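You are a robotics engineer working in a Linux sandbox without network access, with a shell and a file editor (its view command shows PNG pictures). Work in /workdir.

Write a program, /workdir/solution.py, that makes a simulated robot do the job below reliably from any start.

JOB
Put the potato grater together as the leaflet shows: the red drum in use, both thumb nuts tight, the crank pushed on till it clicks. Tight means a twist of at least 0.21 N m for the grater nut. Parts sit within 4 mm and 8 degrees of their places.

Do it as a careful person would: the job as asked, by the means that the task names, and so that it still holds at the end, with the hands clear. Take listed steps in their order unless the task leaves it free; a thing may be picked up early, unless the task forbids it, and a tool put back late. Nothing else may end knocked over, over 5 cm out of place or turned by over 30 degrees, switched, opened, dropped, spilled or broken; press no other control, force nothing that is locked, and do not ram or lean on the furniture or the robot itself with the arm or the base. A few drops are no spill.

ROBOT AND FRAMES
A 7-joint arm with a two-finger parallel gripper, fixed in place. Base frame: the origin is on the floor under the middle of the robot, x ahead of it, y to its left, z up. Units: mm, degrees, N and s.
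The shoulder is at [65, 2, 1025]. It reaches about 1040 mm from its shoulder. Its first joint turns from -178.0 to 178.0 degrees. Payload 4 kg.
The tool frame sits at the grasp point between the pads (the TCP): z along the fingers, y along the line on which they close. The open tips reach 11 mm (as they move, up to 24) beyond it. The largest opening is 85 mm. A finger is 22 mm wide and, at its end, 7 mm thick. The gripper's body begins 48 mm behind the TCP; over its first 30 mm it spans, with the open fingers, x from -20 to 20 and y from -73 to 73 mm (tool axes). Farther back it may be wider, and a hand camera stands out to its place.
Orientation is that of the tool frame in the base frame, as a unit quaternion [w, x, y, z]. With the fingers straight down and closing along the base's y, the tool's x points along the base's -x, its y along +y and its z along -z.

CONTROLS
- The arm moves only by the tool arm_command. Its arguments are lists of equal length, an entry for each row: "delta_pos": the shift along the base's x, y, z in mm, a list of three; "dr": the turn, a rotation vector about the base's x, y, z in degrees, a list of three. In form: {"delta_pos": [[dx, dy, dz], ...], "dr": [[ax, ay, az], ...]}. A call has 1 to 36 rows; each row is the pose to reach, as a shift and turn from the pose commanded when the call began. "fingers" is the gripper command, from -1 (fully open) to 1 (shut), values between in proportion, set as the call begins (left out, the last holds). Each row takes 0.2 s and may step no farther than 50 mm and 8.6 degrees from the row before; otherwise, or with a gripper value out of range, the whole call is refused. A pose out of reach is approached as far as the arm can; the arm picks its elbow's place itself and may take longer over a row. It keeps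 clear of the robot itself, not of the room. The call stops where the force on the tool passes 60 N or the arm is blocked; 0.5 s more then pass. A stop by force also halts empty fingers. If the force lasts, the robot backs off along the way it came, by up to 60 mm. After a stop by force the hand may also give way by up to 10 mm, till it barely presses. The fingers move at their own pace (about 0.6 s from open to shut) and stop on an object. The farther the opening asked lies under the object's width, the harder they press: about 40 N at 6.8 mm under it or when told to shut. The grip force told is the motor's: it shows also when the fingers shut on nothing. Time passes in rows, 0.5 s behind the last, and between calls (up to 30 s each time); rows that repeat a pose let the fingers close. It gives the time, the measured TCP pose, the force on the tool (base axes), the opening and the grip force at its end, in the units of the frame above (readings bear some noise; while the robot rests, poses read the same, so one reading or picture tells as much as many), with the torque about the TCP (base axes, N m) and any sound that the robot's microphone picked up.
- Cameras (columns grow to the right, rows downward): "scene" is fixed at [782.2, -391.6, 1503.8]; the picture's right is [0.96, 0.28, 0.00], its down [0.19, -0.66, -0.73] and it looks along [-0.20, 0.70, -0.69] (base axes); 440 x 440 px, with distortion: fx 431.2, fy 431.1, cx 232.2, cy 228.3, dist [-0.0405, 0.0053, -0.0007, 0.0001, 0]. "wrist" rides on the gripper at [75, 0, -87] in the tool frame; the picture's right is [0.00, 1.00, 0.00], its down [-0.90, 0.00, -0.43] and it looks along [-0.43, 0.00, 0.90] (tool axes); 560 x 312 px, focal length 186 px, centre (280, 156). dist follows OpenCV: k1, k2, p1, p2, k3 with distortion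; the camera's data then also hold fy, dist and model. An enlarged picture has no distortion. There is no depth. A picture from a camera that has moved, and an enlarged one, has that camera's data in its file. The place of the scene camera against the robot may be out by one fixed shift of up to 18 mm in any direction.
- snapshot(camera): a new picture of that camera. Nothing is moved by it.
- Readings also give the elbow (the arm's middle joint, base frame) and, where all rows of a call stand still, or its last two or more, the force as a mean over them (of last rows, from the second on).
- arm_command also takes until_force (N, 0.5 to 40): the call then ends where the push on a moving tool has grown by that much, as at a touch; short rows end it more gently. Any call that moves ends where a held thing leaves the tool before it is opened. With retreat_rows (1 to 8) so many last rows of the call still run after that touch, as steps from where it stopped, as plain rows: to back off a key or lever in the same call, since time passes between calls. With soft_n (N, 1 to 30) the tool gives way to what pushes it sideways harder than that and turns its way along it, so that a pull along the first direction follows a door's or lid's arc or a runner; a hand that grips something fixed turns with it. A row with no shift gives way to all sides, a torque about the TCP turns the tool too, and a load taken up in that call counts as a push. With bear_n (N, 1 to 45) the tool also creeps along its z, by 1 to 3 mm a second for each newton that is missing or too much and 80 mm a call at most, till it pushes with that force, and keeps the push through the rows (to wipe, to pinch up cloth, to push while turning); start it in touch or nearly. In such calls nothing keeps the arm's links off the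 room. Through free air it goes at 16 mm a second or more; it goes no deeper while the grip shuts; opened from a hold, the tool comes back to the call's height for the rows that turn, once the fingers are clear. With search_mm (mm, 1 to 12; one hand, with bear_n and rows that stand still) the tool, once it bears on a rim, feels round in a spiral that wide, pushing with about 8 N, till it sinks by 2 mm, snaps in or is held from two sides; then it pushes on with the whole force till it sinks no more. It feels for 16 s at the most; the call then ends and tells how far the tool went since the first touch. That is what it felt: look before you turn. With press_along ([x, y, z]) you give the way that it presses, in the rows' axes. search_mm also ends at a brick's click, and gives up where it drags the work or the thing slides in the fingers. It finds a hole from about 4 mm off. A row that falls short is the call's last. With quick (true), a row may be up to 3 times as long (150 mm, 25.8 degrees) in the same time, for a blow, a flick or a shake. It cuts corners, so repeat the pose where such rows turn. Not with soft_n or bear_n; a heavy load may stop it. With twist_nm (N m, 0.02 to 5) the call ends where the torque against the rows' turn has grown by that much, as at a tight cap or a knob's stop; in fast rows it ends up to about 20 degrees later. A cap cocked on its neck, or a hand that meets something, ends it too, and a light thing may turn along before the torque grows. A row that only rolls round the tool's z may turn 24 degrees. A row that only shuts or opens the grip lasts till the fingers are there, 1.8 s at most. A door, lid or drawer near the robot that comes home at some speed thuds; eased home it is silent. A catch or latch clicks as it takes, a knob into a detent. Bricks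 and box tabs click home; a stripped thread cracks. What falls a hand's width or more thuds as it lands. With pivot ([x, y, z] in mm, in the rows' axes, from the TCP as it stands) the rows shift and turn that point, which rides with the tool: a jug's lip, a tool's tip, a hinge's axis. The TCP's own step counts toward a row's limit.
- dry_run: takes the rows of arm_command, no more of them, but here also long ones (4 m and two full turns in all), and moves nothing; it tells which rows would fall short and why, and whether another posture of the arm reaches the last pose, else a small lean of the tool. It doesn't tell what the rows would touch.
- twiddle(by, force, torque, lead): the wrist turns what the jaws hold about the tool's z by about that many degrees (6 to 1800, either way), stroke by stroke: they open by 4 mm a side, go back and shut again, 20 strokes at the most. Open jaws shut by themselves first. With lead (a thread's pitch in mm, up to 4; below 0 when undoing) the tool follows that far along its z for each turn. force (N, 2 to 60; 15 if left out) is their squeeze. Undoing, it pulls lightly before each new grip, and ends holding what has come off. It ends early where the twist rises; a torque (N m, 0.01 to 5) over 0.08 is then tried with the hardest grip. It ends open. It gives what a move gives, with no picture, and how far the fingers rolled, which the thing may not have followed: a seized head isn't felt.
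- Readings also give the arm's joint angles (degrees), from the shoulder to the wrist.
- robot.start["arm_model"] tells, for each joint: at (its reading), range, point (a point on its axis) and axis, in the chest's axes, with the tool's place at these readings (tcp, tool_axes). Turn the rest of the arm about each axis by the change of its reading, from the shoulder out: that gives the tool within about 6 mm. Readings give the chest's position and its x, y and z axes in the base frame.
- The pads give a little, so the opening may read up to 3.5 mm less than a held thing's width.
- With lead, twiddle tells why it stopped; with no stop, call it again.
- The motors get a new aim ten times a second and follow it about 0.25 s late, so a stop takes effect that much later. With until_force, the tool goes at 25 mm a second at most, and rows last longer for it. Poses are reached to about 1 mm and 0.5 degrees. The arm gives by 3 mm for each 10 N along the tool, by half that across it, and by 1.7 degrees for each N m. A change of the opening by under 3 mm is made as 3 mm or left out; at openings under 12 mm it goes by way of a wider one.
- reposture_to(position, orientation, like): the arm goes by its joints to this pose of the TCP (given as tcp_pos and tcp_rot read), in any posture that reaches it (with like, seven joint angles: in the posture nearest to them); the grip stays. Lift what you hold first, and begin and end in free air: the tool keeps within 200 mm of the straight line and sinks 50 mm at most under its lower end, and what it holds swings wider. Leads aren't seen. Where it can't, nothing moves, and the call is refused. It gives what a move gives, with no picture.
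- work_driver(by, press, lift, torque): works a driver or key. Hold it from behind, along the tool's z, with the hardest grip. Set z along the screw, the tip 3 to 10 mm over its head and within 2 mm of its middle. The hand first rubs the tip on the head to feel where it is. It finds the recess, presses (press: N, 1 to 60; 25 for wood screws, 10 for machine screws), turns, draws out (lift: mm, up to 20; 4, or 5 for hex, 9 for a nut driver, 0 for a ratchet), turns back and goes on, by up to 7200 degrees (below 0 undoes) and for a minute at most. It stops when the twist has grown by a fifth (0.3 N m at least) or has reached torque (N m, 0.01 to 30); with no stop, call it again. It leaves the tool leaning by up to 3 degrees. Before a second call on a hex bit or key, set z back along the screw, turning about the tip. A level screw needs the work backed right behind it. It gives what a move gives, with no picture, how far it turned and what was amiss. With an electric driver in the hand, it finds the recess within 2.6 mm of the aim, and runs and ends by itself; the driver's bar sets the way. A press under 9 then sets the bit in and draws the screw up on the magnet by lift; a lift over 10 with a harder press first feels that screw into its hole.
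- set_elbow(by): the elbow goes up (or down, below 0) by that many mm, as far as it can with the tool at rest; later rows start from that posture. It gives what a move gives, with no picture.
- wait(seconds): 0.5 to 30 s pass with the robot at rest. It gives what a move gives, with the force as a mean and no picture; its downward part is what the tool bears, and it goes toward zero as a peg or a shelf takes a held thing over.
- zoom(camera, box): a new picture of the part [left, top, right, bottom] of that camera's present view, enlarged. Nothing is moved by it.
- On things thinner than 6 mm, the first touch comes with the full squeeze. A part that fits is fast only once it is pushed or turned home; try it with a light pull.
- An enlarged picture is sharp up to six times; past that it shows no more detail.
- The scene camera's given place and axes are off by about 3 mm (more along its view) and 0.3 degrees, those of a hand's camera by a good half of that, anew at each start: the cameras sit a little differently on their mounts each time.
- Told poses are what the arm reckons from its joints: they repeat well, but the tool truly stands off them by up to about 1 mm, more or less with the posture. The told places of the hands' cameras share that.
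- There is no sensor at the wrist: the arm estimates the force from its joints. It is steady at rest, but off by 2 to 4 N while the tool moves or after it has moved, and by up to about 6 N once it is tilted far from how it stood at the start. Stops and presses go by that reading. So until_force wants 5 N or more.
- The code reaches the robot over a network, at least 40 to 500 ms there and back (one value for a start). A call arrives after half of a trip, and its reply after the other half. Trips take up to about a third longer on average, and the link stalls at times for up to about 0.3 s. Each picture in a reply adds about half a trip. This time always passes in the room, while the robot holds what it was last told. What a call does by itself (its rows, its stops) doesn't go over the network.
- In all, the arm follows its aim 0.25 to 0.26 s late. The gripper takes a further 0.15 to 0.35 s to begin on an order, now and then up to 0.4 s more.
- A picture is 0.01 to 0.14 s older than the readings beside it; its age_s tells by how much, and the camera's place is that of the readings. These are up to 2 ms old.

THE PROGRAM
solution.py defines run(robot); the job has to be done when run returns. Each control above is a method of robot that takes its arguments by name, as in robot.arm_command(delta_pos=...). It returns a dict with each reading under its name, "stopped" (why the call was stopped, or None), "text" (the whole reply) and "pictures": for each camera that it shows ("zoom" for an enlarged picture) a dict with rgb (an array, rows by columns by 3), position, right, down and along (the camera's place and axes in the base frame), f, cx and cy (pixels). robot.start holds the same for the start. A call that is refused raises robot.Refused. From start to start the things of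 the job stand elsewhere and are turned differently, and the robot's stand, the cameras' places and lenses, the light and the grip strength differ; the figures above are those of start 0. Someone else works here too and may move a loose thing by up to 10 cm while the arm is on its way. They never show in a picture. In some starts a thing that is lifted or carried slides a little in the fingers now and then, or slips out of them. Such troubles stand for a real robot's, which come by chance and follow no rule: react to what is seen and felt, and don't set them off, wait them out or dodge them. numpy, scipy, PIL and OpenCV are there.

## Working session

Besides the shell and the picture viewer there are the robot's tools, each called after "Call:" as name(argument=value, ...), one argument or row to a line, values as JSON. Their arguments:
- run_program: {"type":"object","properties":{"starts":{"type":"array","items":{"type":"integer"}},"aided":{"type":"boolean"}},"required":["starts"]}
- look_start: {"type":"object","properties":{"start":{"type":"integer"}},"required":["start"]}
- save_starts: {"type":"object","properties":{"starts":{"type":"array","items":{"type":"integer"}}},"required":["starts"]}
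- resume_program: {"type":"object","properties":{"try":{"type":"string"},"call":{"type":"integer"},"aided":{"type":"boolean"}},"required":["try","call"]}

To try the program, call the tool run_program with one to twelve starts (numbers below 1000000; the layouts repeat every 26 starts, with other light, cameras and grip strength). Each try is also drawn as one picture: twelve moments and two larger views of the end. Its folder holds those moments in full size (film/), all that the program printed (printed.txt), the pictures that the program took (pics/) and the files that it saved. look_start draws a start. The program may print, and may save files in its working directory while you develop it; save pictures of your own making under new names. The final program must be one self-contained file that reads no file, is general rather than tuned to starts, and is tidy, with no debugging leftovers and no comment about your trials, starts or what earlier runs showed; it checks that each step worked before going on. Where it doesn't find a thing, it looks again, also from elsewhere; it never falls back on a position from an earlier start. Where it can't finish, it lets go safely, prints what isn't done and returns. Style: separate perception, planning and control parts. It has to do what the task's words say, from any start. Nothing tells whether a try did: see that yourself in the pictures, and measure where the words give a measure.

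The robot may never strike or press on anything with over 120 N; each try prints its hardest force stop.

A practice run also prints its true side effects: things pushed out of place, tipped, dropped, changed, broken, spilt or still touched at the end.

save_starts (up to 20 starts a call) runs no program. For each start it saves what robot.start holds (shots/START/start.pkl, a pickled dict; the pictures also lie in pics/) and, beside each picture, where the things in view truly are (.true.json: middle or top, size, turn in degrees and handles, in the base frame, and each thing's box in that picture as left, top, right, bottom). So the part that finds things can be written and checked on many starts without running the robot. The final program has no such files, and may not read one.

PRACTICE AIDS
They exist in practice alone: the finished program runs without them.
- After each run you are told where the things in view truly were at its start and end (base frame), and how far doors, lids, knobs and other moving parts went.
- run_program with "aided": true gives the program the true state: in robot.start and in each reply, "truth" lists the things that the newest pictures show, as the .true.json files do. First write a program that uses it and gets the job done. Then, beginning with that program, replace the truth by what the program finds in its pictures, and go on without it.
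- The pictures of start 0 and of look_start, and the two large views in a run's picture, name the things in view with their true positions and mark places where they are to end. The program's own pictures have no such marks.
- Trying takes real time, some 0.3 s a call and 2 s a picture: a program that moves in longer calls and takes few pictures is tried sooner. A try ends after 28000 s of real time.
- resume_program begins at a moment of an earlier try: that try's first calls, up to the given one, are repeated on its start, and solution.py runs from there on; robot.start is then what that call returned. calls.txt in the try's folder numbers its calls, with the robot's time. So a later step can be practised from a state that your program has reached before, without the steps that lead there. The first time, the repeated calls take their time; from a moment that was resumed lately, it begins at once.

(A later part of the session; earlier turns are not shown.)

```bash
cd /workdir; cat src/f_plan.py
```

```text
# ======================================================================================
# Planning
# ======================================================================================

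DOWN = np.diag([-1.0, 1.0, -1.0])


def ramp(value, fine, limit):
    """0 while a value is fine, 1 at its limit, and without end beyond."""
    share = np.maximum((value - fine) / (limit - fine), 0)
    return np.where(share > 1, np.inf, share ** 2)


class Kinematics:
    """The arm with its elbow up. A posture lists azimuth, shoulder, elbow and the three wrist angles."""

    def __init__(self, start):
        model = start["arm_model"]
        points = np.array(model["point"], float)
        self.shoulder = np.r_[points[0, :2], points[1, 2]] + start["chest position"]
        self.upper, self.fore, self.hand = (np.linalg.norm(a - b) for a, b in (
            (points[1], points[3]), (points[3], points[5]), (points[5], model["tcp"])))
        self.longest = self.upper + self.fore - 9

    def polar(self, point):
        return float(np.linalg.norm(point[:2] - self.shoulder[:2])), heading(point - self.shoulder)

    def postures(self, tools):
        """The postures for some tool poses, and the wrist's distances from the shoulder."""
        wrist = tools[:, :3, 3] - self.hand * tools[:, :3, 2] - self.shoulder
        reach = np.linalg.norm(wrist, axis=1)
        azimuth = np.arctan2(wrist[:, 1], wrist[:, 0])
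        elbow = np.arccos(np.clip((reach ** 2 - self.upper ** 2 - self.fore ** 2) / (2 * self.upper * self.fore), -1, 1))
        shoulder = np.arccos(wrist[:, 2] / reach) - np.arctan2(self.fore * np.sin(elbow), self.upper + self.fore * np.cos(elbow))
        forearm = Rotation.from_euler("ZY", np.c_[azimuth, shoulder + elbow]).as_matrix()
        rest = forearm.transpose(0, 2, 1) @ tools[:, :3, :3]
        return np.degrees(np.c_[azimuth, shoulder, elbow, np.arctan2(rest[:, 1, 2], rest[:, 0, 2]),
                                np.arccos(rest[:, 2, 2].clip(-1, 1)), np.arctan2(-rest[:, 2, 1], rest[:, 2, 0])]), reach

    def posture(self, tool):
        return self.postures(tool[None])[0][0]

    def tool(self, posture):
        azimuth, shoulder, elbow, twist, bend, roll = posture
        upper = turn(Z, azimuth) @ turn(Y, shoulder)
        fore = upper @ turn(Y, elbow)
        hand = fore @ turn(Z, twist) @ turn(Y, bend) @ turn(Z, roll + 180)
        return pose(self.shoulder + self.upper * upper[:, 2] + self.fore * fore[:, 2] + self.hand * hand[:, 2], hand)

    def joints(self, tool):
        """The readings of the seven joints in that posture."""
        azimuth, shoulder, elbow, twist, bend, roll = self.posture(tool)
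        return [azimuth, shoulder, 0.0, elbow, -twist, bend, -roll]

    def strain(self, tools):
        """How awkward some tool poses are: 0 if easy, without end if out of reach."""
        postures, reach = self.postures(tools)
        _, _, elbow, twist, bend, roll = postures.T
        return (3 * ramp(reach, self.longest - 30, self.longest) + 3 * ramp(elbow, 130, 141) + 3 * ramp(-bend, -28, -10)
                + 2 * ramp(bend, 95, 111) + 2 * ramp(abs(twist), 50, 115) + 3 * ramp(abs(roll), 105, 155))

    def within_reach(self, tool):
        """The pose, moved on the level towards or away from the shoulder if the arm needs that."""
        wrist = tool[:3, 3] - self.hand * tool[:3, 2] - self.shoulder
        out = np.linalg.norm(wrist[:2])
        most = np.sqrt(max((self.longest - 4) ** 2 - wrist[2] ** 2, 0))
        return shifted(tool, np.r_[wrist[:2], 0] * (np.clip(out, 270, most) / out - 1))


def blend(a, b, share):
    return pose(a[:3, 3] + share * (b[:3, 3] - a[:3, 3]), from_rotvec(share * rotvec(b[:3, :3] @ a[:3, :3].T)) @ a[:3, :3])


def straight(a, b, mm, degrees=8.0):
    """Evenly spaced poses from just after a to b."""
    count = int(np.ceil(max(np.linalg.norm(b[:3, 3] - a[:3, 3]) / mm, turn_size(a, b) / degrees, 1e-6)))
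    return [blend(a, b, (k + 1) / count) for k in range(count)]


@dataclass(eq=False)
class Move:
    """Taking a thing at one tool pose, with the fingers opened so far, and putting it in a seat."""
    pick: np.ndarray
    opening: float
    hold: Hold
    seat: Seat
    goal: np.ndarray
    cost: float


@dataclass(eq=False)
class Load:
    """A thing in the hand: its pose in the tool frame, the opening that it gives, and the tries to put it."""
    thing: Thing
    within: np.ndarray
    width: float
    move: Move
    tries: int = 0


class Planner:
    BACK_OFF = 45.0
    RELEASE = 8.0

    def __init__(self, scene, kinematics):
        self.scene, self.kinematics = scene, kinematics

    def ease(self, tools, lean_cost):
        """The cost of some poses for taking or putting, before looking at what is in the way."""
        lean = np.degrees(np.arccos(np.clip(-tools[:, 2, 2], -1, 1)))
        backed = tools.copy()
        backed[:, :3, 3] -= self.BACK_OFF * tools[:, :3, 2]
        return (self.kinematics.strain(tools) + 0.3 * self.kinematics.strain(backed)
                + lean_cost * ramp(lean, 0, 66))

    def hand_room(self, tool, opening, things, backs=(0.0,), way=None):
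        way = tool[:3, 2] if way is None else way
        room = 7.0
        for back in backs:
            room = self.scene.clearance(hand_solids(round(opening)), shifted(tool, -back * way), things, room)
            if room < 1:
                break
        return room

    @staticmethod
    def squeeze_cost(room):
        return float(4 * ramp(-room, -7, -1.2))

    def pick_cost(self, thing, tool, hold, things):
        """The cost of what is near the hand as it comes, closes and lifts, and the opening to come with."""
        room = self.hand_room(tool, hold.width, things, (0, 15, 35), -Z)
        best = (np.inf, None)
        for extra, cost in ((18, 0.0), (12, 0.6), (8, 1.5)) if room > 1.2 else ():
            opening = min(max(hold.width + extra, 16), 85)
            if self.hand_room(tool, opening, [thing], (0, 12, 25)) > 1.2:
                near = min(room, self.hand_room(tool, opening, things, (0, 12, 25, self.BACK_OFF)))
                best = min(best, (cost + self.squeeze_cost(near), opening), key=lambda option: option[0])
                if near >= room:
                    break
        return best

    def put_cost(self, tool, hold, seat, things):
        room = self.hand_room(tool, hold.width, things, (0, 12, 25, 50), seat.way)
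        if room > 1.2:
            room = min(room, self.hand_room(tool, hold.width + self.RELEASE, things, (0, 12, 25, self.BACK_OFF)) + 1)
        return self.squeeze_cost(room)

    def goals(self, kind, seat):
        """The poses that count as being in a seat."""
        if seat.name == "crank":
            return [(seat.pose @ pose(rot=turn(Z, a)), abs(a) / 90) for a in range(-90, 91, 15)]
        return [(seat.pose @ twin, 0.0) for twin in kind.twins]

    def direct(self, thing, seat, start=None, limit=np.inf, ignored=(), picks=None):
        """The cheapest way to take a thing and put it in a seat in one go, if it costs less than the limit."""
        kind, start = thing.kind, thing.pose if start is None else start
        things, picks = self.scene.others(thing, *ignored), {} if picks is None else picks
        stand_in = Thing(thing.name, kind, start)
        holds = [hold for hold in kind.holds if self.suits(hold, seat)]
        tools = np.array([hold.tool for hold in holds])
        goals, extras = zip(*self.goals(kind, seat))
        takes = np.array([start @ twin for twin in kind.twins])[None] @ tools[:, None]
        puts = np.array(goals)[None] @ tools[:, None]
        take_ease = self.ease(takes.reshape(-1, 4, 4), 6).reshape(len(holds), -1)
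        put_ease = self.ease(puts.reshape(-1, 4, 4), 10 if seat.engage else 6).reshape(len(holds), -1) + extras
        floor = take_ease.min(1) + put_ease.min(1) + [hold.cost for hold in holds]
        best = None
        for h in np.argsort(floor):
            if floor[h] >= limit:
                break
            hold = holds[h]
            if hold not in picks:
                picks[hold] = self.cheapest(take_ease[h], lambda k: self.pick_cost(stand_in, takes[h, k], hold, things))
            take_cost, take, opening = picks[hold]
            if hold.cost + take_cost + put_ease[h].min() >= limit:
                continue
            put_cost, put, _ = self.cheapest(put_ease[h], lambda k: (self.put_cost(puts[h, k], hold, seat, things), None))
            if hold.cost + take_cost + put_cost < limit:
                limit = hold.cost + take_cost + put_cost
                best = Move(takes[h, take], opening, hold, seat, goals[put], limit)
        return best

    def placing(self, thing, hold, seats):
        """The cheapest way to put a thing, held as it is, in one of the seats."""
        things, best = self.scene.others(thing), None
        for seat in seats:
            goals, extras = zip(*self.goals(thing.kind, seat))
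            puts = np.array(goals) @ hold.tool
            ease = self.ease(puts, 10 if seat.engage else 6) + extras
            if best is None or ease.min() < best.cost:
                cost, k, _ = self.cheapest(ease, lambda k: (self.put_cost(puts[k], hold, seat, things), None))
                if cost < (best.cost if best else np.inf):
                    best = Move(None, hold.width, hold, seat, goals[k], cost)
        return best

    def onward(self, load):
        """The move for a load: as planned, or planned anew if it has shifted, or to a stand if that fails."""
        thing, move, hold = load.thing, load.move, Hold(inverse(load.within), load.width, 0)
        mm, degrees = thing.kind.apart(load.within, inverse(move.hold.tool))
        seat = move.seat.pattern.on(move.seat.carrier) if move.seat.carrier else move.seat
        if load.tries >= 3 or (seat.name == "nut" and hold.tool[2, 2] > -0.995):
            move = None
        elif mm > 3 or degrees > 5 or not np.allclose(seat.pose, move.seat.pose):
            move = self.placing(thing, hold, [seat])
        return move or self.placing(thing, hold, self.stands(thing))

    @staticmethod
    def cheapest(ease, further):
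        """The least sum of a known cost and a further one that is worked out only where it may matter."""
        best = (np.inf, None, None)
        for k in np.argsort(ease):
            if ease[k] >= best[0] - 0.05:
                break
            cost, detail = further(k)
            if ease[k] + cost < best[0]:
                best = (ease[k] + cost, k, detail)
        return best

    @staticmethod
    def suits(hold, seat):
        """A nut is turned by the wrist, so the tool has to lie along its axis."""
        return seat.name != "nut" or hold.tool[2, 2] < -0.999

    def free_spots(self, thing, count):
        """Level places near the arm's easy reach with room to put a thing down."""
        scene, shoulder = self.scene, self.kinematics.shoulder
        grid = np.array([shoulder + turn(Z, azimuth) @ (out, 0, 0)
                         for out in range(380, 690, 15) for azimuth in np.arange(-180, 180, 1.5)])
        grid = grid[scene.inside_rim(grid) > 40]
        grid[:, 2], edge = scene.table, scene.inside_rim(grid) - 25
        for board in scene.others():
            if board.name.endswith("board") or board is scene.base:
                inside = (board.shape.high[:2] - np.abs(apply(inverse(board.pose), grid)[:, :2])).min(1)
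                grid[inside > 0, 2] += BOARD_TOP
                edge = np.minimum(edge, -inside if board is scene.base else np.abs(inside))
        points = np.vstack([apply(other.pose, np.vstack([other.shape.wire, other.shape.skin_at]))
                            for other in scene.others(thing)])
        away = cKDTree(points[points[:, 2] > scene.table + BOARD_TOP + 3, :2]).query(grid[:, :2])[0]
        merit = np.where(edge > 0.85 * thing.shape.radius + 4, np.minimum(away, 90 + 0.1 * away), 0)
        merit = merit - np.abs(np.linalg.norm(grid[:, :2] - shoulder[:2], axis=1) - 530) / 12
        spots = []
        while len(spots) < count and merit.max() > thing.shape.radius + 3:
            spots.append(grid[merit.argmax()])
            merit[np.linalg.norm(grid - spots[-1], axis=1) < 90] = 0
        return spots

    def stands(self, thing):
        """Seats in which a thing can be put by: a drum in a socket or in the cradle, others on a free spot."""
        seats = []
        if thing.name.endswith("drum"):
            seats = [Seat("socket", pose((*at, 12)), 22).on(board)
                     for board in self.scene.named("socket board") if board.pose is not None for at in SPARE_SOCKETS]
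            seats += [Seat("cradle", pose(CRADLE, turn(Z, yaw) @ LYING) @ pose(-58 * Z)).on(board)
                      for board in self.scene.named("parts board") if board.pose is not None for yaw in (0, 180)]
            loose = [other for other in self.scene.others(thing) if not other.name.endswith("board")]
            seats = [seat for seat in seats if self.scene.clearance(thing.shape, seat.pose, loose, 6) >= 6]
        for spot, up in itertools.product([] if seats else self.free_spots(thing, 2), thing.kind.rests):
            if thing.name.endswith(("plate", "brush", "drum")) and up is not X:
                continue
            upright = turn_between(up, Z)
            steps = 1 if up[2] and not thing.kind.spin else 6 if up[2] and thing.kind.spin == 2 else 12
            for yaw in 30 * np.arange(steps):
                rot = turn(Z, yaw) @ upright
                middle = rot @ thing.shape.middle
                seats.append(Seat("spot", pose(spot - (*middle[:2], (thing.shape.corners @ rot[2]).min()), rot)))
        return seats

    def next_move(self, thing, seat):
        """The move that puts a thing in its seat, or else the one that puts it by for a better grip.
        Also gives the cost of the whole way to the seat."""
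        detour, picks = 7.0, {}
        best = self.direct(thing, seat, picks=picks)
        total = best.cost if best else np.inf
        astray = angle_between(thing.pose[2, :3], seat.pose[2, :3])
        for stand in self.stands(thing) if total > detour + 1 else ():
            first = self.direct(thing, stand, limit=total - detour, picks=picks)
            if first is None:
                continue
            second = self.direct(thing, seat, start=stand.pose, limit=total - detour - first.cost)
            left = angle_between(stand.pose[2, :3], seat.pose[2, :3])
            rest = second.cost if second else 100 + left if left < astray - 30 else np.inf
            if first.cost + detour + rest < total:
                best, total = first, first.cost + detour + rest
        return best, total

    def aside(self, thing):
        """The cheapest move that puts a thing by."""
        best, picks = None, {}
        for stand in self.stands(thing):
            best = self.direct(thing, stand, limit=best.cost if best else np.inf, picks=picks) or best
        return best

    def in_the_way(self, thing, seat, cost):
        """The loose parts that lean on a thing or on the base, or without which it is much easier to fit."""
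        scene, found = self.scene, []
        for other in scene.loose_parts(thing):
            gap = min(scene.clearance(thing.shape, shifted(where, 300 * Z), [Thing(other.name, other.kind, shifted(other.pose, 300 * Z))], 99)
                      for where in (thing.pose, seat.pose))
            if gap < 3 and other.tilt > max(8, thing.tilt):
                found.append(other)
            elif gap < 70 and cost > 14 and self.direct(thing, seat, limit=min(cost - 12, 25), ignored=[other]):
                found.append(other)
        return found

    def room_along(self, tools, opening, load, enough):
        """The least room for the hand, and for what it holds, along some tool poses."""
        things = self.scene.others(load.thing if load else None)
        for tool in tools:
            enough = self.scene.clearance(hand_solids(round(opening)), tool, things, enough)
            if load:
                enough = self.scene.clearance(load.thing.shape, tool @ load.within, things, enough)
        return enough

    def swing(self, a, b):
        """Tool poses from a to b along which the joints turn evenly, at a pace that swells and fades."""
        first, last = self.kinematics.posture(a), self.kinematics.posture(b)
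        shares = np.linspace(0, 1, 25)
        tools = [self.kinematics.tool(first + share * (last - first)) for share in shares]
        rows = np.cumsum([0] + [max(np.linalg.norm(p[:3, 3] - q[:3, 3]) / 42, turn_size(p, q) / 7.4, 1e-6)
                                for p, q in zip(tools, tools[1:])])
        paces = np.r_[0.4, np.ones(int(rows[-1])), 0.4]
        marks = np.interp(np.cumsum(paces) / paces.sum() * rows[-1], rows, shares)
        return [self.kinematics.tool(first + share * (last - first)) for share in marks[:-1]] + [b]

    def route(self, a, b, opening, load=None):
        """Tool poses from a to b: up, across and down, as low as leaves room."""
        ends = self.room_along([a, b], opening, load, 28)
        far = np.linalg.norm(a[:3, 3] - b[:3, 3]) > 60 or turn_size(a, b) > 20
        best = (-np.inf, None)
        for rise in (0, 25, 50, 80, 110, 145, 185, 230, 280):
            level = min(a[2, 3], b[2, 3]) + rise
            over_a, over_b = (self.kinematics.within_reach(shifted(end, (level - end[2, 3]) * Z))
                              if level > end[2, 3] + 3 else end for end in (a, b))
            up = straight(a, over_a, 30) + [over_a] if over_a is not a else []
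            down = [over_b] + straight(over_b, b, 30) if over_b is not b else []
            across = self.swing(over_a, over_b)
            between = [blend(p, q, 0.5) for p, q in zip([over_a] + across, across)]
            wanted = 28 if far else min(ends - 1, 12)
            merit = min(self.room_along(across[:-1] + between, opening, load, wanted) - wanted,
                        4 * (self.room_along(up + down, opening, load, 6) - min(ends - 1, 6)))
            if merit > best[0] + 2:
                best = (merit, up + across + down)
            if merit >= 0:
                return up + across + down
        return best[1]

    def clear_distance(self, thing, goal, seat, least):
        """How far before its goal a thing has to be to have good room, there and above."""
        things = self.scene.others(thing)
        tight = [back for back in np.arange(least, 150, 6) if seat.way[2] < -0.5 or back == least
                 if self.scene.clearance(thing.shape, shifted(goal, -back * seat.way), things, 12) < 12]
        return max(tight) + 6 if tight else least

    def lookout(self, azimuth, side):
        """A tool pose high above the table, fingers down, with the camera turned to one side."""
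        return pose(self.kinematics.shoulder + turn(Z, azimuth) @ (560, 0, 65), turn(Z, azimuth + (90 * side or 180)) @ DOWN)

    def calibration_poses(self, mount, target, start):
        """Tool poses that look at a point from the left and from the right, upright and leaning."""
        azimuth, tools = self.kinematics.polar(target)[1], []
        first = np.sign(self.kinematics.posture(start)[5]) or 1
        for yaw, lean in ((100, 0), (100, 25), (0, 0), (-100, 25), (-100, 0)):
            options = []
            for less, distance in itertools.product((0, 20, 40), (260, 300)):
                rot = turn(Z, azimuth + 180 - first * np.sign(yaw) * (abs(yaw) - less)) @ turn(Y, lean) @ DOWN
                ray = unit((-0.5, 0, 1)) if not lean else unit((-1, 0, 1))
                options.append(pose(target - rot @ (mount[:3, 3] + distance * ray), rot))
            free = [tool for tool, strain in zip(options, self.kinematics.strain(np.array(options)))
                    if strain < 3 and self.room_along([tool], 85, None, 35) >= 35]
            tools += free[:1]
        return tools

    def viewpoints(self, mount, target, radius, start, left_out=(), count=2):
        """Tool poses, fingers down, from which the camera sees a ball well and from different sides."""
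        things = [thing for thing in self.scene.screens(*left_out) if not thing.name.endswith("board")]
        azimuth, distance = self.kinematics.polar(target)[1], max(215, 2.2 * radius)
        tools, costs = [], []
        for yaw, ahead, aside, scale in itertools.product(range(-120, 121, 30), (22, 38), (-0.6, -0.3, 0, 0.3, 0.6), (1, 1.3, 1.7)):
            rot = turn(Z, azimuth + 180 + yaw) @ DOWN
            ray = unit((-np.sin(np.radians(ahead)), aside, np.cos(np.radians(ahead))))
            if ahead > 30 or abs(aside) < 0.1:
                tools.append(pose(target - rot @ (mount[:3, 3] + scale * distance * ray), rot))
                costs.append(5 * (scale - 1) + abs(aside))
        tools = np.array(tools)
        eyes = (tools @ mount)[:, :3, 3]
        postures = self.kinematics.postures(tools)[0]
        costs = np.array(costs) + self.kinematics.strain(tools)
        spots = target + 0.6 * radius * spread_directions(14) * (1, 1, 0.4)
        chosen, here = [], self.kinematics.posture(start)

        def hindrance(k):
            if self.room_along([tools[k]], 85, None, 35) < 35:
                return np.inf, None
            hidden = hand_solids(85, False).hides(apply(inverse(tools[k]), spots), mount[:3, 3])
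            for thing in things:
                back = inverse(thing.pose)
                hidden |= thing.shape.hides(apply(back, spots + 0.5 * radius * unit(eyes[k] - spots)), apply(back, eyes[k]))
            return 6 * hidden.mean(), None

        for _ in range(count):
            travel = np.abs(postures - here).max(1) / 60
            k = self.cheapest(costs + travel, hindrance)[1]
            if k is None:
                break
            chosen.append(tools[k])
            here = postures[k]
            apart = np.degrees(np.arccos(np.clip(unit(eyes - target) @ unit(eyes[k] - target), -1, 1)))
            costs = costs + 8 * np.maximum(1 - apart / 42, 0)
        return chosen
```

```bash
cd /workdir; cat src/h_job.py
```

```text
class Mover:
    """Moves the hand, and what it holds, through free air."""

    def __init__(self, arm, planner):
        self.arm, self.planner, self.kinematics = arm, planner, planner.kinematics
        self.load = None

    def check(self, stopped):
        if self.load and self.arm.opening < 1.2:
            raise Setback(f"the {self.load.thing.name} slipped out")
        if stopped:
            raise Setback(stopped)

    def travel(self, tool):
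        """Goes to a pose by a free way, with the elbow up."""
        arm = self.arm
        self.check(arm.follow(self.planner.route(arm.tool, tool, arm.opening, self.load)))
        if abs(arm.reply["joint angles"][2]) > 20:
            self.check(arm.call("set_elbow", by=120))
        if arm.distance(tool) > 2.5 or turn_size(arm.tool, tool) > 1.5:
            self.check(arm.line(tool))
        if arm.distance(tool) > 6 or turn_size(arm.tool, tool) > 4:
            raise Setback("the arm fell short")

    def shift(self, by, pace=10):
        self.check(self.arm.line(self.kinematics.within_reach(shifted(self.arm.tool, by)), pace))

    def back_off(self):
        self.shift(-Planner.BACK_OFF * self.arm.tool[:3, 2])

    def reposture(self, tool):
        """Rises to the height of a pose and goes there in the posture that the arm works in."""
        arm = self.arm
        self.shift(max(tool[2, 3] + 40 - arm.tool[2, 3], 0) * Z, 40)
        high = shifted(tool, 30 * Z)
        self.check(arm.call("reposture_to", position=high[:3, 3].tolist(), like=self.kinematics.joints(high),
                            orientation=np.roll(Rotation.from_matrix(high[:3, :3]).as_quat(), 1).tolist()))

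    def cramped(self):
        """Whether the joints are far from the posture that the arm works in."""
        return np.abs(np.array(self.arm.reply["joint angles"]) - self.kinematics.joints(self.arm.tool)).max() > 45


class Watcher:
    """Takes the camera to where it can see, and keeps the scene up to date."""

    def __init__(self, mover, start):
        self.mover, self.arm, self.planner, self.scene = mover, mover.arm, mover.planner, mover.planner.scene
        self.facing = table_bearing(start["pictures"]["scene"], mover.kinematics.shoulder)

    def view(self, picture):
        return View(picture, self.arm.tool, self.arm.opening, self.scene.camera)

    def view_of(self, shape, where, margin):
        corners = apply(where, shape.corners)
        return self.view(self.arm.picture_of(np.vstack([corners + margin * way for way in (X, Y, -X, -Y)])))

    def view_around(self, point, radius):
        return self.view(self.arm.picture_of(point + circle(radius, 0, sides=12)))

    def sweep(self, side):
        """Wide views from a ring high above the table."""
        views = []
        for offset in np.arange(-45, 56, 20):
            tool = self.planner.lookout(self.facing + side * offset, side)
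            if self.scene.table is not None:
                self.mover.travel(tool)
            elif views:
                self.mover.check(self.arm.follow(self.planner.swing(self.arm.tool, tool)))
            else:
                self.mover.reposture(tool)
            views.append(self.view(self.arm.wide_picture()))
        return views

    def survey(self):
        """Finds the table and all that is on it."""
        scene = self.scene
        views = self.sweep(1)
        scene.camera.balance_on_table([view.rgb for view in views])
        scene.find_table(views)
        if not scene.find_base(views):
            views += self.sweep(-1)
            scene.find_table(views)
            if not scene.find_base(views):
                raise Setback("the base is not to be seen")
        self.facing = self.planner.kinematics.polar(scene.base.middle)[1]
        scene.find_missing(views)
        if any(thing.pose is None for thing in scene.things):
            scene.find_missing(views + self.sweep(-1))
        scene.calibrate(self.views_of_base())

    def views_of_base(self):
        base, views = self.scene.base, []
        for tool in self.planner.calibration_poses(self.arm.mount, base.middle, self.arm.tool):
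            self.mover.travel(tool)
            views.append(self.view_of(base.shape, base.pose, 8))
        return views

    def look_at(self, target, radius, *left_out):
        """Goes in turn to two places from which a ball shows well."""
        for tool in self.planner.viewpoints(self.arm.mount, target, radius, self.arm.tool, left_out):
            self.mover.travel(tool)
            if self.arm.opening < 80 and not self.mover.load:
                self.arm.open_to(85)
            yield

    def inspect(self, thing):
        """Looks at a thing from two sides, and checks what stands around it. Gives the close views, if it is there."""
        scene, close, wide = self.scene, [], []
        for _ in self.look_at(thing.middle, thing.shape.radius, thing):
            close.append(self.view_of(thing.shape, thing.pose, 14))
            wide.append(self.view_around(thing.middle - 10 * Z, 140))
        if close and scene.find_near(thing, close, thing.pose):
            scene.find_again(scene.review(wide, thing), wide)
            return close
        thing.pose = None
        if wide:
            scene.find_again(scene.review(wide) + [thing], wide)
        return None

    def seek_below(self, thing, point):
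        """Seeks a thing that fell from a point."""
        target = np.r_[point[:2], self.scene.table + 30]
        views = [self.view_around(target, 170) for _ in self.look_at(target, 110)]
        if views:
            self.scene.find_again(self.scene.review(views) + [thing], views)

    def seek_all(self, side):
        """Looks the whole table over for things that have gone."""
        scene, views = self.scene, self.sweep(side)
        held = [self.mover.load.thing] if self.mover.load else []
        if scene.fit(scene.base, views).quality < scene.FOUND:
            scene.find_base(views)
        scene.find_again(scene.review(views) + [t for t in scene.things if t.pose is None and t not in held], views)

    def locate(self, thing):
        """Makes sure where a thing is, seeking all over the table if it has gone. Gives close views of it."""
        for side in (1, -1, 0):
            for _ in range(2):
                views = thing.pose is not None and self.inspect(thing)
                if views:
                    return views
            if side:
                thing.pose = None
                self.seek_all(side)
        raise Setback(f"the {thing.name} is not to be seen")

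    def measure_load(self):
        """Measures how the held thing sits in the fingers. Gives whether it could."""
        load, screens = self.mover.load, self.scene.screens()
        shape, guess = load.thing.shape, self.arm.tool @ load.within
        view = self.view_of(shape, guess, 10)
        fit = refine(shape, guess, [view], screens, 4, (4, 4, 4, 6, 6, 6))
        if fit.quality < 0.7:
            search = Search(load.thing.kind, [view], screens, self.scene.table, (-50, 900))
            other = search.best(*search.vary(np.tile(guess[:3, :3], (3000, 1, 1)), np.tile(apply(guess, shape.middle), (3000, 1)), 7))
            fit = other if other and other.evidence > 1.1 * fit.evidence else fit
        if fit.quality > 0.5:
            load.within = inverse(self.arm.tool) @ fit.pose
        return fit.quality > 0.5

    def sight(self, seat, goal):
        """The goal as the camera sees it from here, or None if the seat does not show where it should."""
        carrier, load = seat.carrier, self.mover.load
        if carrier is None:
            return goal
        held = Thing("held", load.thing.kind, self.arm.tool @ load.within)
        fit = refine(carrier.shape, carrier.pose, [self.view_around(goal[:3, 3], 75)], self.scene.screens(carrier) + [held],
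                     3, (2, 2, 1.5, 0.25, 0.25, 1))
        return fit.pose @ inverse(carrier.pose) @ goal if fit.quality > 0.45 else None


class Fitter:
    """Takes things and puts them in their seats."""

    THREAD, PITCH = 6.5, 1.0

    def __init__(self, watcher):
        self.watcher, self.mover, self.arm = watcher, watcher.mover, watcher.arm
        self.planner, self.scene = watcher.planner, watcher.scene
        self.fast = set()

    def reach_down(self, tool):
        """Brings the open fingers gently from where they are backed off to a pose."""
        arm, above = self.arm, tool @ pose(-Planner.BACK_OFF * Z)
        if arm.follow([above] + straight(above, tool, 5) + [tool], until_force=9) and arm.distance(tool) > 2.5:
            arm.line(above)
            raise Setback("the fingers met something on their way")

    def take(self, thing, move, views):
        arm, scene, before = self.arm, self.scene, thing.pose
        arm.open_to(move.opening)
        self.mover.travel(move.pick @ pose(-Planner.BACK_OFF * Z))
        view = self.watcher.view_of(thing.shape, before, 12)
        if scene.fit(thing, [view], give=(2, 2, 2, 3, 3, 3)).quality < 0.5:
            raise Setback(f"the {thing.name} has been moved")
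        now = scene.fit(thing, views + [view], 2).pose
        pick = shifted(move.pick, apply(now @ inverse(before), move.pick[:3, 3]) - move.pick[:3, 3])
        self.reach_down(pick)
        arm.open_to(0)
        if not -6 < arm.opening - move.hold.width < 4 or arm.opening < 1.2:
            arm.open_to(move.opening)
            self.mover.back_off()
            raise Setback(f"the fingers did not close on the {thing.name}")
        self.mover.load, thing.pose = Load(thing, inverse(pick) @ now, arm.opening, move), None
        self.mover.shift(38 * Z, 8)
        self.watcher.measure_load()

    def tool_for(self, move, goal, back):
        """The tool pose that brings the load to so far before a goal."""
        load = self.mover.load
        if not load.thing.kind.spin:
            planned = move.goal @ move.hold.tool @ load.within
            goal = pose(goal[:3, 3], turn_between(planned[:3, 2], goal[:3, 2]) @ planned[:3, :3])
        return shifted(goal, -back * move.seat.way) @ inverse(load.within)

    def line_up(self, move):
        """Brings the load just before its seat, and gives the tool pose at which it will be home."""
        seat, arm, load = move.seat, self.arm, self.mover.load
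        low = seat.engage + 6
        high = self.planner.clear_distance(load.thing, move.goal, seat, low)
        self.mover.travel(self.tool_for(move, move.goal, high))
        for back in (high, low, low) if high > low + 12 else (low, low):
            if not self.watcher.measure_load() and seat.engage:
                raise Setback(f"it does not show how the {load.thing.name} sits in the fingers")
            seen = self.watcher.sight(seat, move.goal)
            if seen is None:
                raise SeatGone(f"the {seat.carrier.name} is not where it was")
            tool = self.tool_for(move, seen, back)
            mm, degrees = load.thing.kind.apart(arm.tool @ load.within, tool @ load.within)
            if back == low and mm < 0.6 and degrees < 0.7:
                break
            if degrees > 7 or load.thing.kind.apart(load.within, inverse(move.hold.tool))[0] > 6:
                raise Setback(f"the {load.thing.name} has slid in the fingers")
            level = shifted(tool, seat.way * ((arm.tool[:3, 3] - tool[:3, 3]) @ seat.way))
            self.mover.check(arm.follow(straight(arm.tool, level, 6, 3) + [level] + straight(level, tool, 15) + [tool]))
        return self.tool_for(move, seen, 0)

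    def short_of(self, home, seat):
        return float((home[:3, 3] - self.arm.tool[:3, 3]) @ seat.way)

    def withdraw(self, home, seat):
        self.mover.shift((self.short_of(home, seat) - seat.engage - 8) * seat.way, 6)
        raise Setback(f"the {self.mover.load.thing.name} does not go in")

    def slide_in(self, home, seat, enough, beyond=5):
        """Slides the load along its way till it is at most so far short of home, feeling for the seat if it catches."""
        arm, start = self.arm, shifted(home, -self.short_of(home, seat) * seat.way)
        arm.follow([start] + straight(start, shifted(home, beyond * seat.way), 2.5), until_force=7)
        self.mover.check(None)
        if self.short_of(home, seat) > enough and seat.engage:
            arm.stay(3, bear_n=4 + 6 * self.mover.load.tries, search_mm=3, press_along=seat.way.tolist())
            self.mover.check(None)
            if self.short_of(home, seat) > enough:
                self.withdraw(home, seat)

    def push_on(self, home, seat):
        """Pushes the crank on till it clicks, then draws the drum, which gives way, back to the middle."""
        arm, clicks = self.arm, self.arm.clicks
        self.slide_in(home, seat, 1.5, 3)
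        for depth in np.arange(5, 19, 1.5):
            if arm.clicks > clicks or -np.dot(arm.reply["contact_force"], seat.way) > 42:
                break
            self.mover.check(arm.line(shifted(home, depth * seat.way), 2))
        if arm.clicks == clicks:
            self.withdraw(home, seat)
        self.fast.add(self.mover.load.thing)
        self.mover.check(arm.line(home, 2))

    def let_go(self):
        load, self.mover.load = self.mover.load, None
        self.scene.put(load.thing, self.arm.tool @ load.within)
        self.arm.open_to(max(load.width + Planner.RELEASE + 1.5, 16))

    def tighten(self, nut, seat):
        """Turns a nut that is between the fingers down its stud till the twist rises, well above what is asked."""
        arm, height = self.arm, seat.misfit(nut)[0]
        torques = [0.3, 0.3, 0.25, 0.25]
        for _ in range(7):
            turns = min(max(height, 0) / self.PITCH + 0.7, 4)
            stopped = arm.call("twiddle", by=360 * turns, lead=self.PITCH, torque=torques[0])
            nut.pose = shifted(seat.pose, max(height - turns * self.PITCH, 0) * Z if not stopped else 0 * Z)
            fit = refine(nut.shape, nut.pose, [self.watcher.view_of(nut.shape, nut.pose, 15)], [], 3, (1, 1, 4, 2, 2, 2))
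            if fit.quality < 0.5:
                break
            nut.pose, height = fit.pose, seat.misfit(Thing(nut.name, nut.kind, fit.pose))[0]
            if stopped and "twist" in stopped and height < 1.5:
                self.fast.add(nut)
                break
            if stopped:
                arm.call("twiddle", by=-200, lead=-self.PITCH)
            elif height < 0.7 and len(torques) > 1:
                torques.pop(0)
        self.mover.back_off()
        arm.roll(arm.reply["joint angles"][6])

    def tighten_again(self, nut, seat):
        hold = next(hold for hold in nut.kind.holds if Planner.suits(hold, seat))
        move = self.planner.placing(nut, hold, [seat])
        if move is None:
            raise Setback("there is no room to turn the nut")
        tool = shifted(move.goal @ hold.tool, max(seat.misfit(nut)[0], 0) * Z)
        self.arm.open_to(hold.width + 12)
        self.mover.travel(tool @ pose(-Planner.BACK_OFF * Z))
        self.reach_down(tool)
        self.tighten(nut, seat)

    def put(self):
        """Puts the load where it is to go, or by if that fails."""
        load = self.mover.load
        move = self.planner.onward(load)
        load.tries += 1
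        if move is None or load.tries > 6:
            return self.put_down()
        load.move, seat = move, move.seat
        home = self.line_up(move)
        if seat.name == "crank":
            self.push_on(home, seat)
        else:
            self.slide_in(home, seat, 2.5 + self.THREAD * (seat.name == "nut"))
        if seat.name == "nut":
            self.mover.load, load.thing.pose = None, self.arm.tool @ load.within
            return self.tighten(load.thing, seat)
        self.let_go()
        return self.mover.back_off()

    def put_down(self):
        """Lowers the load, turned as it is, on to a free spot and lets it go."""
        arm, load = self.arm, self.mover.load
        at = arm.tool @ load.within
        lowest = np.r_[apply(at, load.thing.shape.middle)[:2], apply(at, load.thing.shape.corners)[:, 2].min()]
        for spot in self.planner.free_spots(load.thing, 1):
            with contextlib.suppress(Setback):
                self.mover.travel(shifted(arm.tool, spot + 40 * Z - lowest))
        drop = apply(arm.tool @ load.within, load.thing.shape.corners)[:, 2].min() - self.scene.table
        arm.line(shifted(arm.tool, -(drop + 10) * Z), 5, until_force=6)
        self.let_go()
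        self.mover.back_off()


class Job:
    """Works through the leaflet's steps."""

    ROUNDS = 14

    def __init__(self, robot, start):
        self.arm, self.scene = Arm(robot, start), Scene()
        self.planner = Planner(self.scene, Kinematics(start))
        self.mover = Mover(self.arm, self.planner)
        self.watcher = Watcher(self.mover, start)
        self.fitter = Fitter(self.watcher)

    def choose(self, step):
        """Of the parts that suit a step, the one that is easiest to fit."""
        seat = step.on(self.scene.base)

        def cost(thing):
            move = None if thing.pose is None else self.planner.direct(thing, seat)
            return (thing.pose is None, move.cost if move else np.inf)

        things = [thing for thing in self.scene.named(step.name) if thing not in self.scene.fitted.values()]
        return things[0] if len(things) == 1 else min(things, key=cost)

    def fetch(self, thing, seat, views):
        """Takes the thing, or first one that is in its way."""
        move, cost = self.planner.next_move(thing, seat)
        for other in self.planner.in_the_way(thing, seat, cost):
            other_views = self.watcher.locate(other)
            aside = self.planner.aside(other)
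            if aside:
                return self.fitter.take(other, aside, other_views)
        if move is None:
            raise Setback(f"there is no way to take the {thing.name}")
        return self.fitter.take(thing, move, views)

    def advance(self, step, thing):
        """Looks at how a step stands and does what comes next. Gives whether it is done."""
        if not self.mover.load:
            views, seat = self.watcher.locate(thing), step.on(self.scene.base)
            short, aside, degrees = seat.misfit(thing)
            fast = thing in self.fitter.fast or step.name not in ("nut", "crank")
            if np.hypot(short, aside) < 3 and degrees < 5 and fast:
                return True
            self.fitter.fast.discard(thing)
            if step.name == "nut" and short < Fitter.THREAD + 2 and aside < 3 and degrees < 10:
                self.fitter.tighten_again(thing, seat)
                return False
            self.fetch(thing, seat, views)
        self.fitter.put()
        return False

    def recover(self, setback):
        """Brings the hand clear after a setback, and seeks what has slipped out of it or has been moved."""
        arm, mover, load = self.arm, self.mover, self.mover.load
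        arm.stay(2)
        lost, place = load and arm.opening < 1.2, arm.tool[:3, 3]
        if lost:
            mover.load = None
        mover.shift(25 * Z)
        if mover.cramped():
            mover.reposture(self.planner.lookout(self.planner.kinematics.polar(place)[1], 0))
        if lost:
            self.watcher.seek_below(load.thing, place)
        elif isinstance(setback, SeatGone) and load.tries > 1:
            self.watcher.seek_all(1)

    def complete(self, step):
        thing, last = self.choose(step), None
        for _ in range(self.ROUNDS):
            try:
                if self.advance(step, thing):
                    self.scene.fitted[step] = thing
                    return
            except Setback as setback:
                last = setback
                with contextlib.suppress(Setback):
                    self.recover(setback)
        raise Setback(last or f"the {step.name} does not sit")

    def finish(self):
        """Leaves the hand empty, open and clear."""
        with contextlib.suppress(Setback):
            if self.mover.load:
                self.fitter.put_down()
        with contextlib.suppress(Setback):
            self.mover.shift(max(self.planner.lookout(0, 0)[2, 3] - self.arm.tool[2, 3], 0) * Z, 30)

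    def run(self):
        try:
            self.watcher.survey()
            for step in SEATS:
                if step not in self.scene.fitted:
                    self.complete(step)
            print("The grater is put together.")
        except Setback as setback:
            left = [step.name for step in SEATS if step not in self.scene.fitted]
            print(f"Stopped, as {setback}. Not fitted: {', '.join(left)}.")
        self.finish()


def run(robot):
    Job(robot, robot.start).run()
```

```bash
cd /workdir; cat dev/hooks.py; cat build.py resume.py lg.py exp/lib.py exp/dbg.py exp/ed.py exp/t3.py
```

```text
import pickle, time, traceback
from PIL import Image
np.set_printoptions(legacy='1.25', precision=1, suppress=True, linewidth=200)
DEV = dict(calls=0, t=0, job=None, truth=[], n=0, state=None, t0=time.time())
LOG = open('log.txt', 'w')
def log(*a):
    print(f"[{DEV['calls']} {DEV['t']:.0f}s]", *a, file=LOG, flush=True)
class Proxy:
    def __init__(s, r): s.r = r; s.Refused = r.Refused; s.start = r.start
    def __getattr__(s, name):
        def f(**k):
            DEV['calls'] += 1
            r = getattr(s.r, name)(**k)
            DEV['t'] = r.get('time_s', DEV['t'])
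            if 'truth' in r: DEV['truth'] = r['truth']
            if name != 'zoom':
                o = {a: (np.round(b, 2).tolist() if a != 'like' else '') for a, b in k.items() if a not in ('delta_pos', 'dr', 'position', 'orientation')}
                extra = [l for l in r['text'].split('\n') if l.split(':')[0] not in ('time_s', 'tcp_pos', 'tcp_rot', 'contact_force', 'torque', 'width', 'finger_force', 'joint angles', 'elbow', 'chest position', 'chest axes', "joints allow a turn about the tool's z of", 'mean force') and l.strip()]
                log('  .', name[:7], len(k.get('dr', ())), o or '', r['tcp_pos'], 'F', r['contact_force'], 'M', r['torque'], 'w', r['width'], 'q', np.round(r['joint angles']).astype(int), '|'.join(extra)[:330])
            return r
        return f
def _wrap(cls, name, before=None, after=None):
    old = getattr(cls, name)
    def new(self, *a, **k):
        try: before and before(self, *a, **k)
        except Exception: log('HOOK', traceback.format_exc()[-300:])
        r = old(self, *a, **k)
        try: after and after(self, r, *a, **k)
        except Exception: log('HOOK', traceback.format_exc()[-300:])
        return r
    setattr(cls, name, new)
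def _draw(v, shape, where):
    im = v.rgb.copy()
    P = apply(where, shape.seen_edges(apply(inverse(where), v.eye), 300)[0]); P = P[v.shows(P, [])]
    for x, y in v.project(P)[0].round().astype(int): im[y, x] = (0, 255, 255)
    return im
def _save(tag, views, shape, where):
    DEV['n'] += 1
    ims = [_draw(v, shape, where) if where is not None else v.rgb for v in views]
    Image.fromarray(np.hstack(ims)).save(f"o{DEV['calls']:03d}_{tag.replace(' ', '')}.jpg", quality=90)
def _name(shape):
    return next(t.name for t in DEV['job'].scene.things if t.shape is shape)
def _rel(m):
    b = DEV['job'].scene.base.pose; r = inverse(b) @ m
    return f"{r[:3, 3]} z{r[:3, 2].round(2).tolist()} x{r[:3, 0].round(2).tolist()}"
def _fs(f): return 'None' if f is None else f"q{f.quality:.2f} e{f.edges:.2f} c{f.colour:.2f} s{f.shown:.1f}"
_refine = refine
def refine(shape, start, views, screens, span=3.0, give=FREE, camera=None):
    f = _refine(shape, start, views, screens, span, give, camera)
    import sys
    who = sys._getframe(1).f_code.co_name
    if who == 'fit': who = sys._getframe(2).f_code.co_name
    if who not in ('best', '<listcomp>', 'review'):
        log(who, _name(shape), _fs(f), 'moved', apply(f.pose, shape.middle) - apply(start, shape.middle), rotvec(f.pose[:3, :3] @ start[:3, :3].T), _rel(f.pose))
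        _save(who + '_' + _name(shape), views[-2:] if who != 'take' else views[-1:], shape, f.pose)
    elif who == 'review' and f.quality < .62: log(who, _name(shape), _fs(f))
    return f
def _best(self, f, *a):
    log('search', _name(self.shape), len(self.views), _fs(f), (apply(f.pose, self.shape.middle), round(angle_between(f.pose[:3, 2], Z)), _rel(f.pose) if DEV['job'].scene.base.pose is not None else '') if f else '')
    if len(self.views) <= 2: _save('search_' + _name(self.shape), self.views, self.shape, f and f.pose)
_wrap(Search, 'best', after=_best)
def _move(self, m, thing, *a, **k):
    if isinstance(m, tuple): m = m[0]
    log('PLAN', thing.name, m and (m.seat.name, round(m.cost, 1), 'open', m.opening, 'w', m.hold.width, 'tcp', m.hold.tool[:3, 3], 'lean', m.pick is not None and round(angle_between(m.pick[:3, 2], -Z)), round(angle_between((m.goal @ m.hold.tool)[:3, 2], -Z))))
_wrap(Planner, 'next_move', after=_move)
_wrap(Planner, 'aside', after=_move)
_wrap(Planner, 'placing', after=_move)
_wrap(Planner, 'in_the_way', after=lambda s, r, *a: r and log('INTHEWAY', [t.name for t in r]))
_wrap(Scene, 'calibrate', after=lambda s, *a: log('CAL', s.camera.error[:3, 3], rotvec(s.camera.error[:3, :3]).round(2).tolist(), s.table, s.base.middle))
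_wrap(Fitter, 'slide_in', after=lambda s, r, home, seat, *a, **k: log('INSERT', seat.name, 'short', round(s.short_of(home, seat), 1)))
_wrap(Seat, 'misfit', after=lambda s, r, t: log('MISFIT', t.name, np.round(r, 1)) if r[1] < 30 else None)
def _snap(self, *a, **k):
    S = self.scene
    st = dict(table=S.table, rim=S.rim, poses=[t.pose for t in S.things], fitted={SEATS.index(a): S.things.index(b) for a, b in S.fitted.items()}, balance=S.camera.balance, error=S.camera.error, facing=self.watcher.facing, fast=[S.things.index(t) for t in self.fitter.fast], mount=self.arm.mount, start={k: DEV['start'][k] for k in ('arm_model', 'chest position')}, cam=(self.arm.focal, self.arm.centre, self.arm.frame))
    pickle.dump(st, open(f"state{DEV['calls']:03d}.pkl", 'wb'))
    log('STEP', a[0].name if a else '')
_wrap(Job, 'complete', before=_snap, after=lambda s, *a: DEV['truth'] and truth(s))
_view_init = View.__init__
VIEWS = []
def _vi(self, picture, tool, opening, camera):
    _view_init(self, picture, tool, opening, camera)
    VIEWS.append((DEV['calls'], dict({k: v for k, v in picture.items() if k != 'rgb'}, png=cv2.imencode('.png', picture['rgb'])[1] if DEV.get('keep', 1) else None), tool, opening))
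View.__init__ = _vi
_sb = Setback.__init__
def _sbi(self, *a): _sb(self, *a); log('SETBACK', *a)
Setback.__init__ = _sbi
def make_job(robot):
    st = DEV['state']
    if st is None:
        job = Job(Proxy(robot), robot.start); DEV['job'] = job; DEV['start'] = robot.start
        return job
    start = dict(robot.start, **st['start'])
    start['pictures'] = {'wrist': dict(position=np.zeros(3), right=X, down=Y, along=Z, f=st['cam'][0], cx=st['cam'][1][0], cy=st['cam'][1][1], rgb=np.zeros((312, 560, 3), np.uint8))}
    start['pictures']['scene'] = start['pictures']['wrist']
    job = Job(Proxy(robot), start); DEV['job'] = job; S = job.scene; DEV['start'] = start
    S.table, S.rim, S.camera.balance, S.camera.error, job.watcher.facing, job.arm.mount = (st[k] for k in ('table', 'rim', 'balance', 'error', 'facing', 'mount'))
    for t, p in zip(S.things, st['poses']): t.pose = p
    S.fitted = {SEATS[a]: S.things[b] for a, b in st['fitted'].items()}
    job.watcher.survey = lambda: None
    job.fitter.fast = {S.things[k] for k in st.get('fast', [])}
    return job
def main(job): job.run()
def run(robot):
    try:
        main(make_job(robot))
    except Exception:
        log(traceback.format_exc()); print('CRASH')
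    finally:
        try: _snap(DEV['job'])
        except Exception: pass
        pickle.dump(VIEWS, open('views.pkl', 'wb'))
        log('real', round(time.time() - DEV['t0']), 'cpu', round(time.process_time()))
def truth(job, final=False):
    T = job.arm.robot.r.snapshot(camera='scene').get('truth', []); DEV['calls'] += 1
    T = T + [t for t in DEV['truth'] if not any(t['name'] == u['name'] and np.linalg.norm(np.subtract(t['centre'], u['centre'])) < 20 for u in T)]
    names = {'plate':'side plate','block':'bearing block','yellow drum':'fine drum','blue drum':'medium drum','red drum':'coarse drum','dish':'catch dish','chute':'feed chute','pusher':'potato pusher','brush':'drum brush','nut':'grater nut','crank':'grater crank'}
    B = [t for t in T if t['name'] == 'grater base']
    if B: DEV['base'] = B[0]
    if 'base' not in DEV: return
    b = job.scene.base.pose; out = []; worst = 0
    off = apply(b, job.scene.base.shape.middle) - DEV['base']['centre'] + (0, 0, -.5)
    for step, thing in job.scene.fitted.items():
        c = apply(b @ step.pose, thing.shape.middle) - off
        L = [t for t in T if t['name'] == names[step.name]]
        if not L: out.append(step.name + '?'); continue
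        t = min(L, key=lambda t: np.linalg.norm(c - t['centre'])); d = b[:3, :3].T @ (t['centre'] - c); tilt = min(t['tilt'], abs(t['tilt'] - 90))
        worst = max(worst, np.linalg.norm(d))
        if np.linalg.norm(d) > 2 or tilt > 2: out.append(f"{step.name}{d}t{tilt}")
    log('TRUTH', len(job.scene.fitted), f'worst {worst:.1f}', 'baseoff', off, ' '.join(out))
import sys,glob
def source(dev=()):
    parts=[open(f).read().strip('\n') for f in sorted(glob.glob('/workdir/src/*.py'))]
    parts+=[open(f).read().strip('\n') for f in dev]
    return '\n\n\n'.join(parts)+'\n'
if __name__=='__main__':
    open('/workdir/solution.py','w').write(source(sys.argv[1:]))
# resume.py TRY CALL [dev files]: builds solution.py with the job's state at that call
import sys,pickle,base64,build
raw=open(f'runs/{sys.argv[1]}/state{int(sys.argv[2]):03d}.pkl','rb').read()
open('solution.py','w').write(build.source(['dev/hooks.py']+sys.argv[3:])+f"\nimport base64\nDEV['state']=pickle.loads(base64.b64decode({base64.b64encode(raw)!r}));DEV['calls']={int(sys.argv[2])}\n")
# lg.py RUN [from [to]] [-a]: compact log
import sys,re,glob
a=[x for x in sys.argv[1:] if x[0]!='-']; allp='-a' in sys.argv
for f in sorted(glob.glob(f'runs/{a[0]}/log.txt')):
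    print('==',f)
    lo=int(a[1]) if len(a)>1 else 0; hi=int(a[2]) if len(a)>2 else 10**9
    L=open(f).read().split('\n')
    if '-t' in sys.argv: L=[l for l in L if l.startswith('[')][-lo:]; lo=0
    for l in L:
        m=re.match(r'\[(\d+) (\d+)s\] (.*)',l)
        if not m:
            if len(a)==1: print(l[:200])
            continue
        n=int(m[1]); s=m[3]
        if not lo<=n<=hi: continue
        if s.startswith('  .'):
            if 'set_elb' in s and 'stopped' not in s: continue
            if not allp and not re.search(r'\] \S*(heard|stopped|out of|sank|search|felt)|heard|bear_n',s): continue
            s=re.sub(r' M \[[^]]*\]','',s); s=s.replace('arm_com','').replace('the force on the tool changed by as much as was asked; the commanded pose now lies on the row\'s line, as far along as the tool got','touch')
            if '-q' not in sys.argv: s=re.sub(r' q \[[^]]*\]','',s)
        if '-s' in sys.argv and not re.match(r'SETBACK|PLAN|TRUTH|INTHEWAY|HOOK|real|Trace',s): continue
        s=re.sub(r' x\[[^]]*\]','',s); s=re.sub(r'array\(|np.float64','',s); s=re.sub(r'\s+',' ',s).replace('[ ','[').replace(', ',' ').replace("'",'')
        print(n,s[:260])
import os
os.environ['OMP_NUM_THREADS']=os.environ['OPENBLAS_NUM_THREADS']='1'
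import sys,pickle,time,json
sys.path.insert(0,'/workdir')
import build
open('/workdir/tmp/_sol.py','w').write(build.source())
exec(compile(build.source(),'/workdir/tmp/_sol.py','exec'))
cv2.setNumThreads(1)
from PIL import Image
np.set_printoptions(precision=2,suppress=True,linewidth=170)
def save(ims,out,cols):
    h=max(i.shape[0] for i in ims);w=max(i.shape[1] for i in ims)
    ims=[np.pad(i,((0,h-i.shape[0]),(0,w-i.shape[1]),(0,0))) for i in ims]
    while len(ims)%cols: ims.append(np.zeros_like(ims[0]))
    Image.fromarray(np.vstack([np.hstack(ims[i:i+cols]) for i in range(0,len(ims),cols)])).save(out)
def overlay(v,things,sc=1,col=(255,0,255)):
    im=cv2.resize(v.rgb,None,fx=sc,fy=sc,interpolation=cv2.INTER_CUBIC)
    for t in things:
        if t.pose is None: continue
        P=apply(t.pose,t.shape.seen_edges(apply(inverse(t.pose),v.eye),400)[0]);P=P[v.shows(P,[o for o in things if o is not t and o.pose is not None])]
        for u in v.project(P)[0]:
            x,y=((u+.5)*sc-.5).round().astype(int);im[y:y+1+(sc>1.5),x:x+1+(sc>1.5)]=col
    return im
def crop(v,t,size=240,pad=1.25):
    u=v.project(apply(t.pose,t.shape.corners))[0];c=(u.min(0)+u.max(0))/2;r=(u.max(0)-u.min(0)).max()/2*pad;sc=size/2/r
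    im=cv2.warpAffine(v.rgb,np.array([[sc,0,size/2-c[0]*sc],[0,sc,size/2-c[1]*sc]]),(size,size),flags=cv2.INTER_CUBIC)
    for u in v.project(apply(t.pose,t.shape.seen_edges(apply(inverse(t.pose),v.eye),250)[0]))[0]:
        x,y=((u-c)*sc+size/2).round().astype(int)
        if 0<=x<size-1 and 0<=y<size-1: im[y:y+1,x:x+1]=(0,255,255)
    return im
TRUE={'base':'grater base','plate':'side plate','block':'bearing block','yellow drum':'fine drum','blue drum':'medium drum','red drum':'coarse drum','dish':'catch dish','chute':'feed chute','pusher':'potato pusher','brush':'drum brush','nut':'grater nut','crank':'grater crank','parts board':'parts board','socket board':'socket board'}
def versus(kname,kind,M,truth):
    c=apply(M,kind.shape.middle);L=[t for t in truth if t['name']==TRUE.get(kname)]
    if not L: return None
    t=min(L,key=lambda t:np.linalg.norm(t['centre']-c));tilt=angle_between(M[:3,2],Z)
    per=360/max(kind.spin,1);dy=(heading(M[:3,0])-t['yaw']+per/2)%per-per/2 if kind.spin and t['tilt']<30 else 0
    return c-t['centre'],tilt-t['tilt'],dy,t['tilt']
def quat(q): return Rotation.from_quat(np.roll(q,-1)).as_matrix()
def load_survey(n):
    views,truth=pickle.load(open(f'/workdir/runs/006_start{n}/data.pkl','rb'))
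    cam=Camera();pics=[stitch(t) for t,_ in views];cam.balance_on_table([p['rgb'] for p in pics])
    truth=truth+json.load(open(f'/workdir/shots/{n}/pics/000_scene.true.json'))['things']
    return [View(p,pose(r['tcp_pos'],quat(r['tcp_rot'])),r['width'],cam) for p,(_,r) in zip(pics,views)],cam,truth
def sub(f,*pairs):
    s=open(f).read()
    for a,b in zip(pairs[::2],pairs[1::2]):
        assert s.count(a)==1,(s.count(a),a)
        s=s.replace(a,b)
    open(f,'w').write(s)
exec(open('/workdir/exp/lib.py').read());exec(open('/workdir/exp/dbg.py').read())
def world(n):
    S=Scene();S.table,S.rim,P=pickle.load(open(f'tmp/world{n}.pkl','rb'))
    for t,p in zip(S.things,P):
        if p is not None: S.put(t,p)
    return S
if __name__=='__main__':
  for n in map(int,sys.argv[1:]):
    S=world(n);K=Kinematics(pickle.load(open(f'shots/{n}/start.pkl','rb')));P=Planner(S,K);t0=time.time();out=f'{n}:'
    if len(sys.argv)==2: print({t.name:len(t.kind.holds) for t in S.things},apply(inverse(S.named('parts board')[0].pose),apply(S.named('red drum')[0].pose,58*Z)))
    for s0 in SEATS:
        seat=s0.on(S.base);th=Job.choose(type('J',(),dict(scene=S,planner=P)),s0)
        if th.pose is None: out+=' MISSING';continue
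        for k in range(3):
            t=time.time();m,c=P.next_move(th,seat)
            for o in P.in_the_way(th,seat,c):
                a=P.aside(o);out+=f' <{o.name} in way: {a and a.seat.name}>'
                if a: S.put(o,a.goal);m,c=P.next_move(th,seat);break
            if m is None: out+=f' **{th.name} NONE**';break
            put=m.goal@m.hold.tool
            out+=f' {th.name[:3]}{"" if m.seat is seat else ">"+m.seat.name}({m.cost:.0f},{angle_between(m.pick[:3,2],-Z):.0f},{angle_between(put[:3,2],-Z):.0f})'+(f'[{time.time()-t:.0f}s]' if time.time()-t>3 else '')
            S.put(th,m.goal)
            if m.seat is seat: break
        S.put(th,seat.pose);S.fitted[s0]=th
    print(out,f'{time.time()-t0:.0f}s')
```

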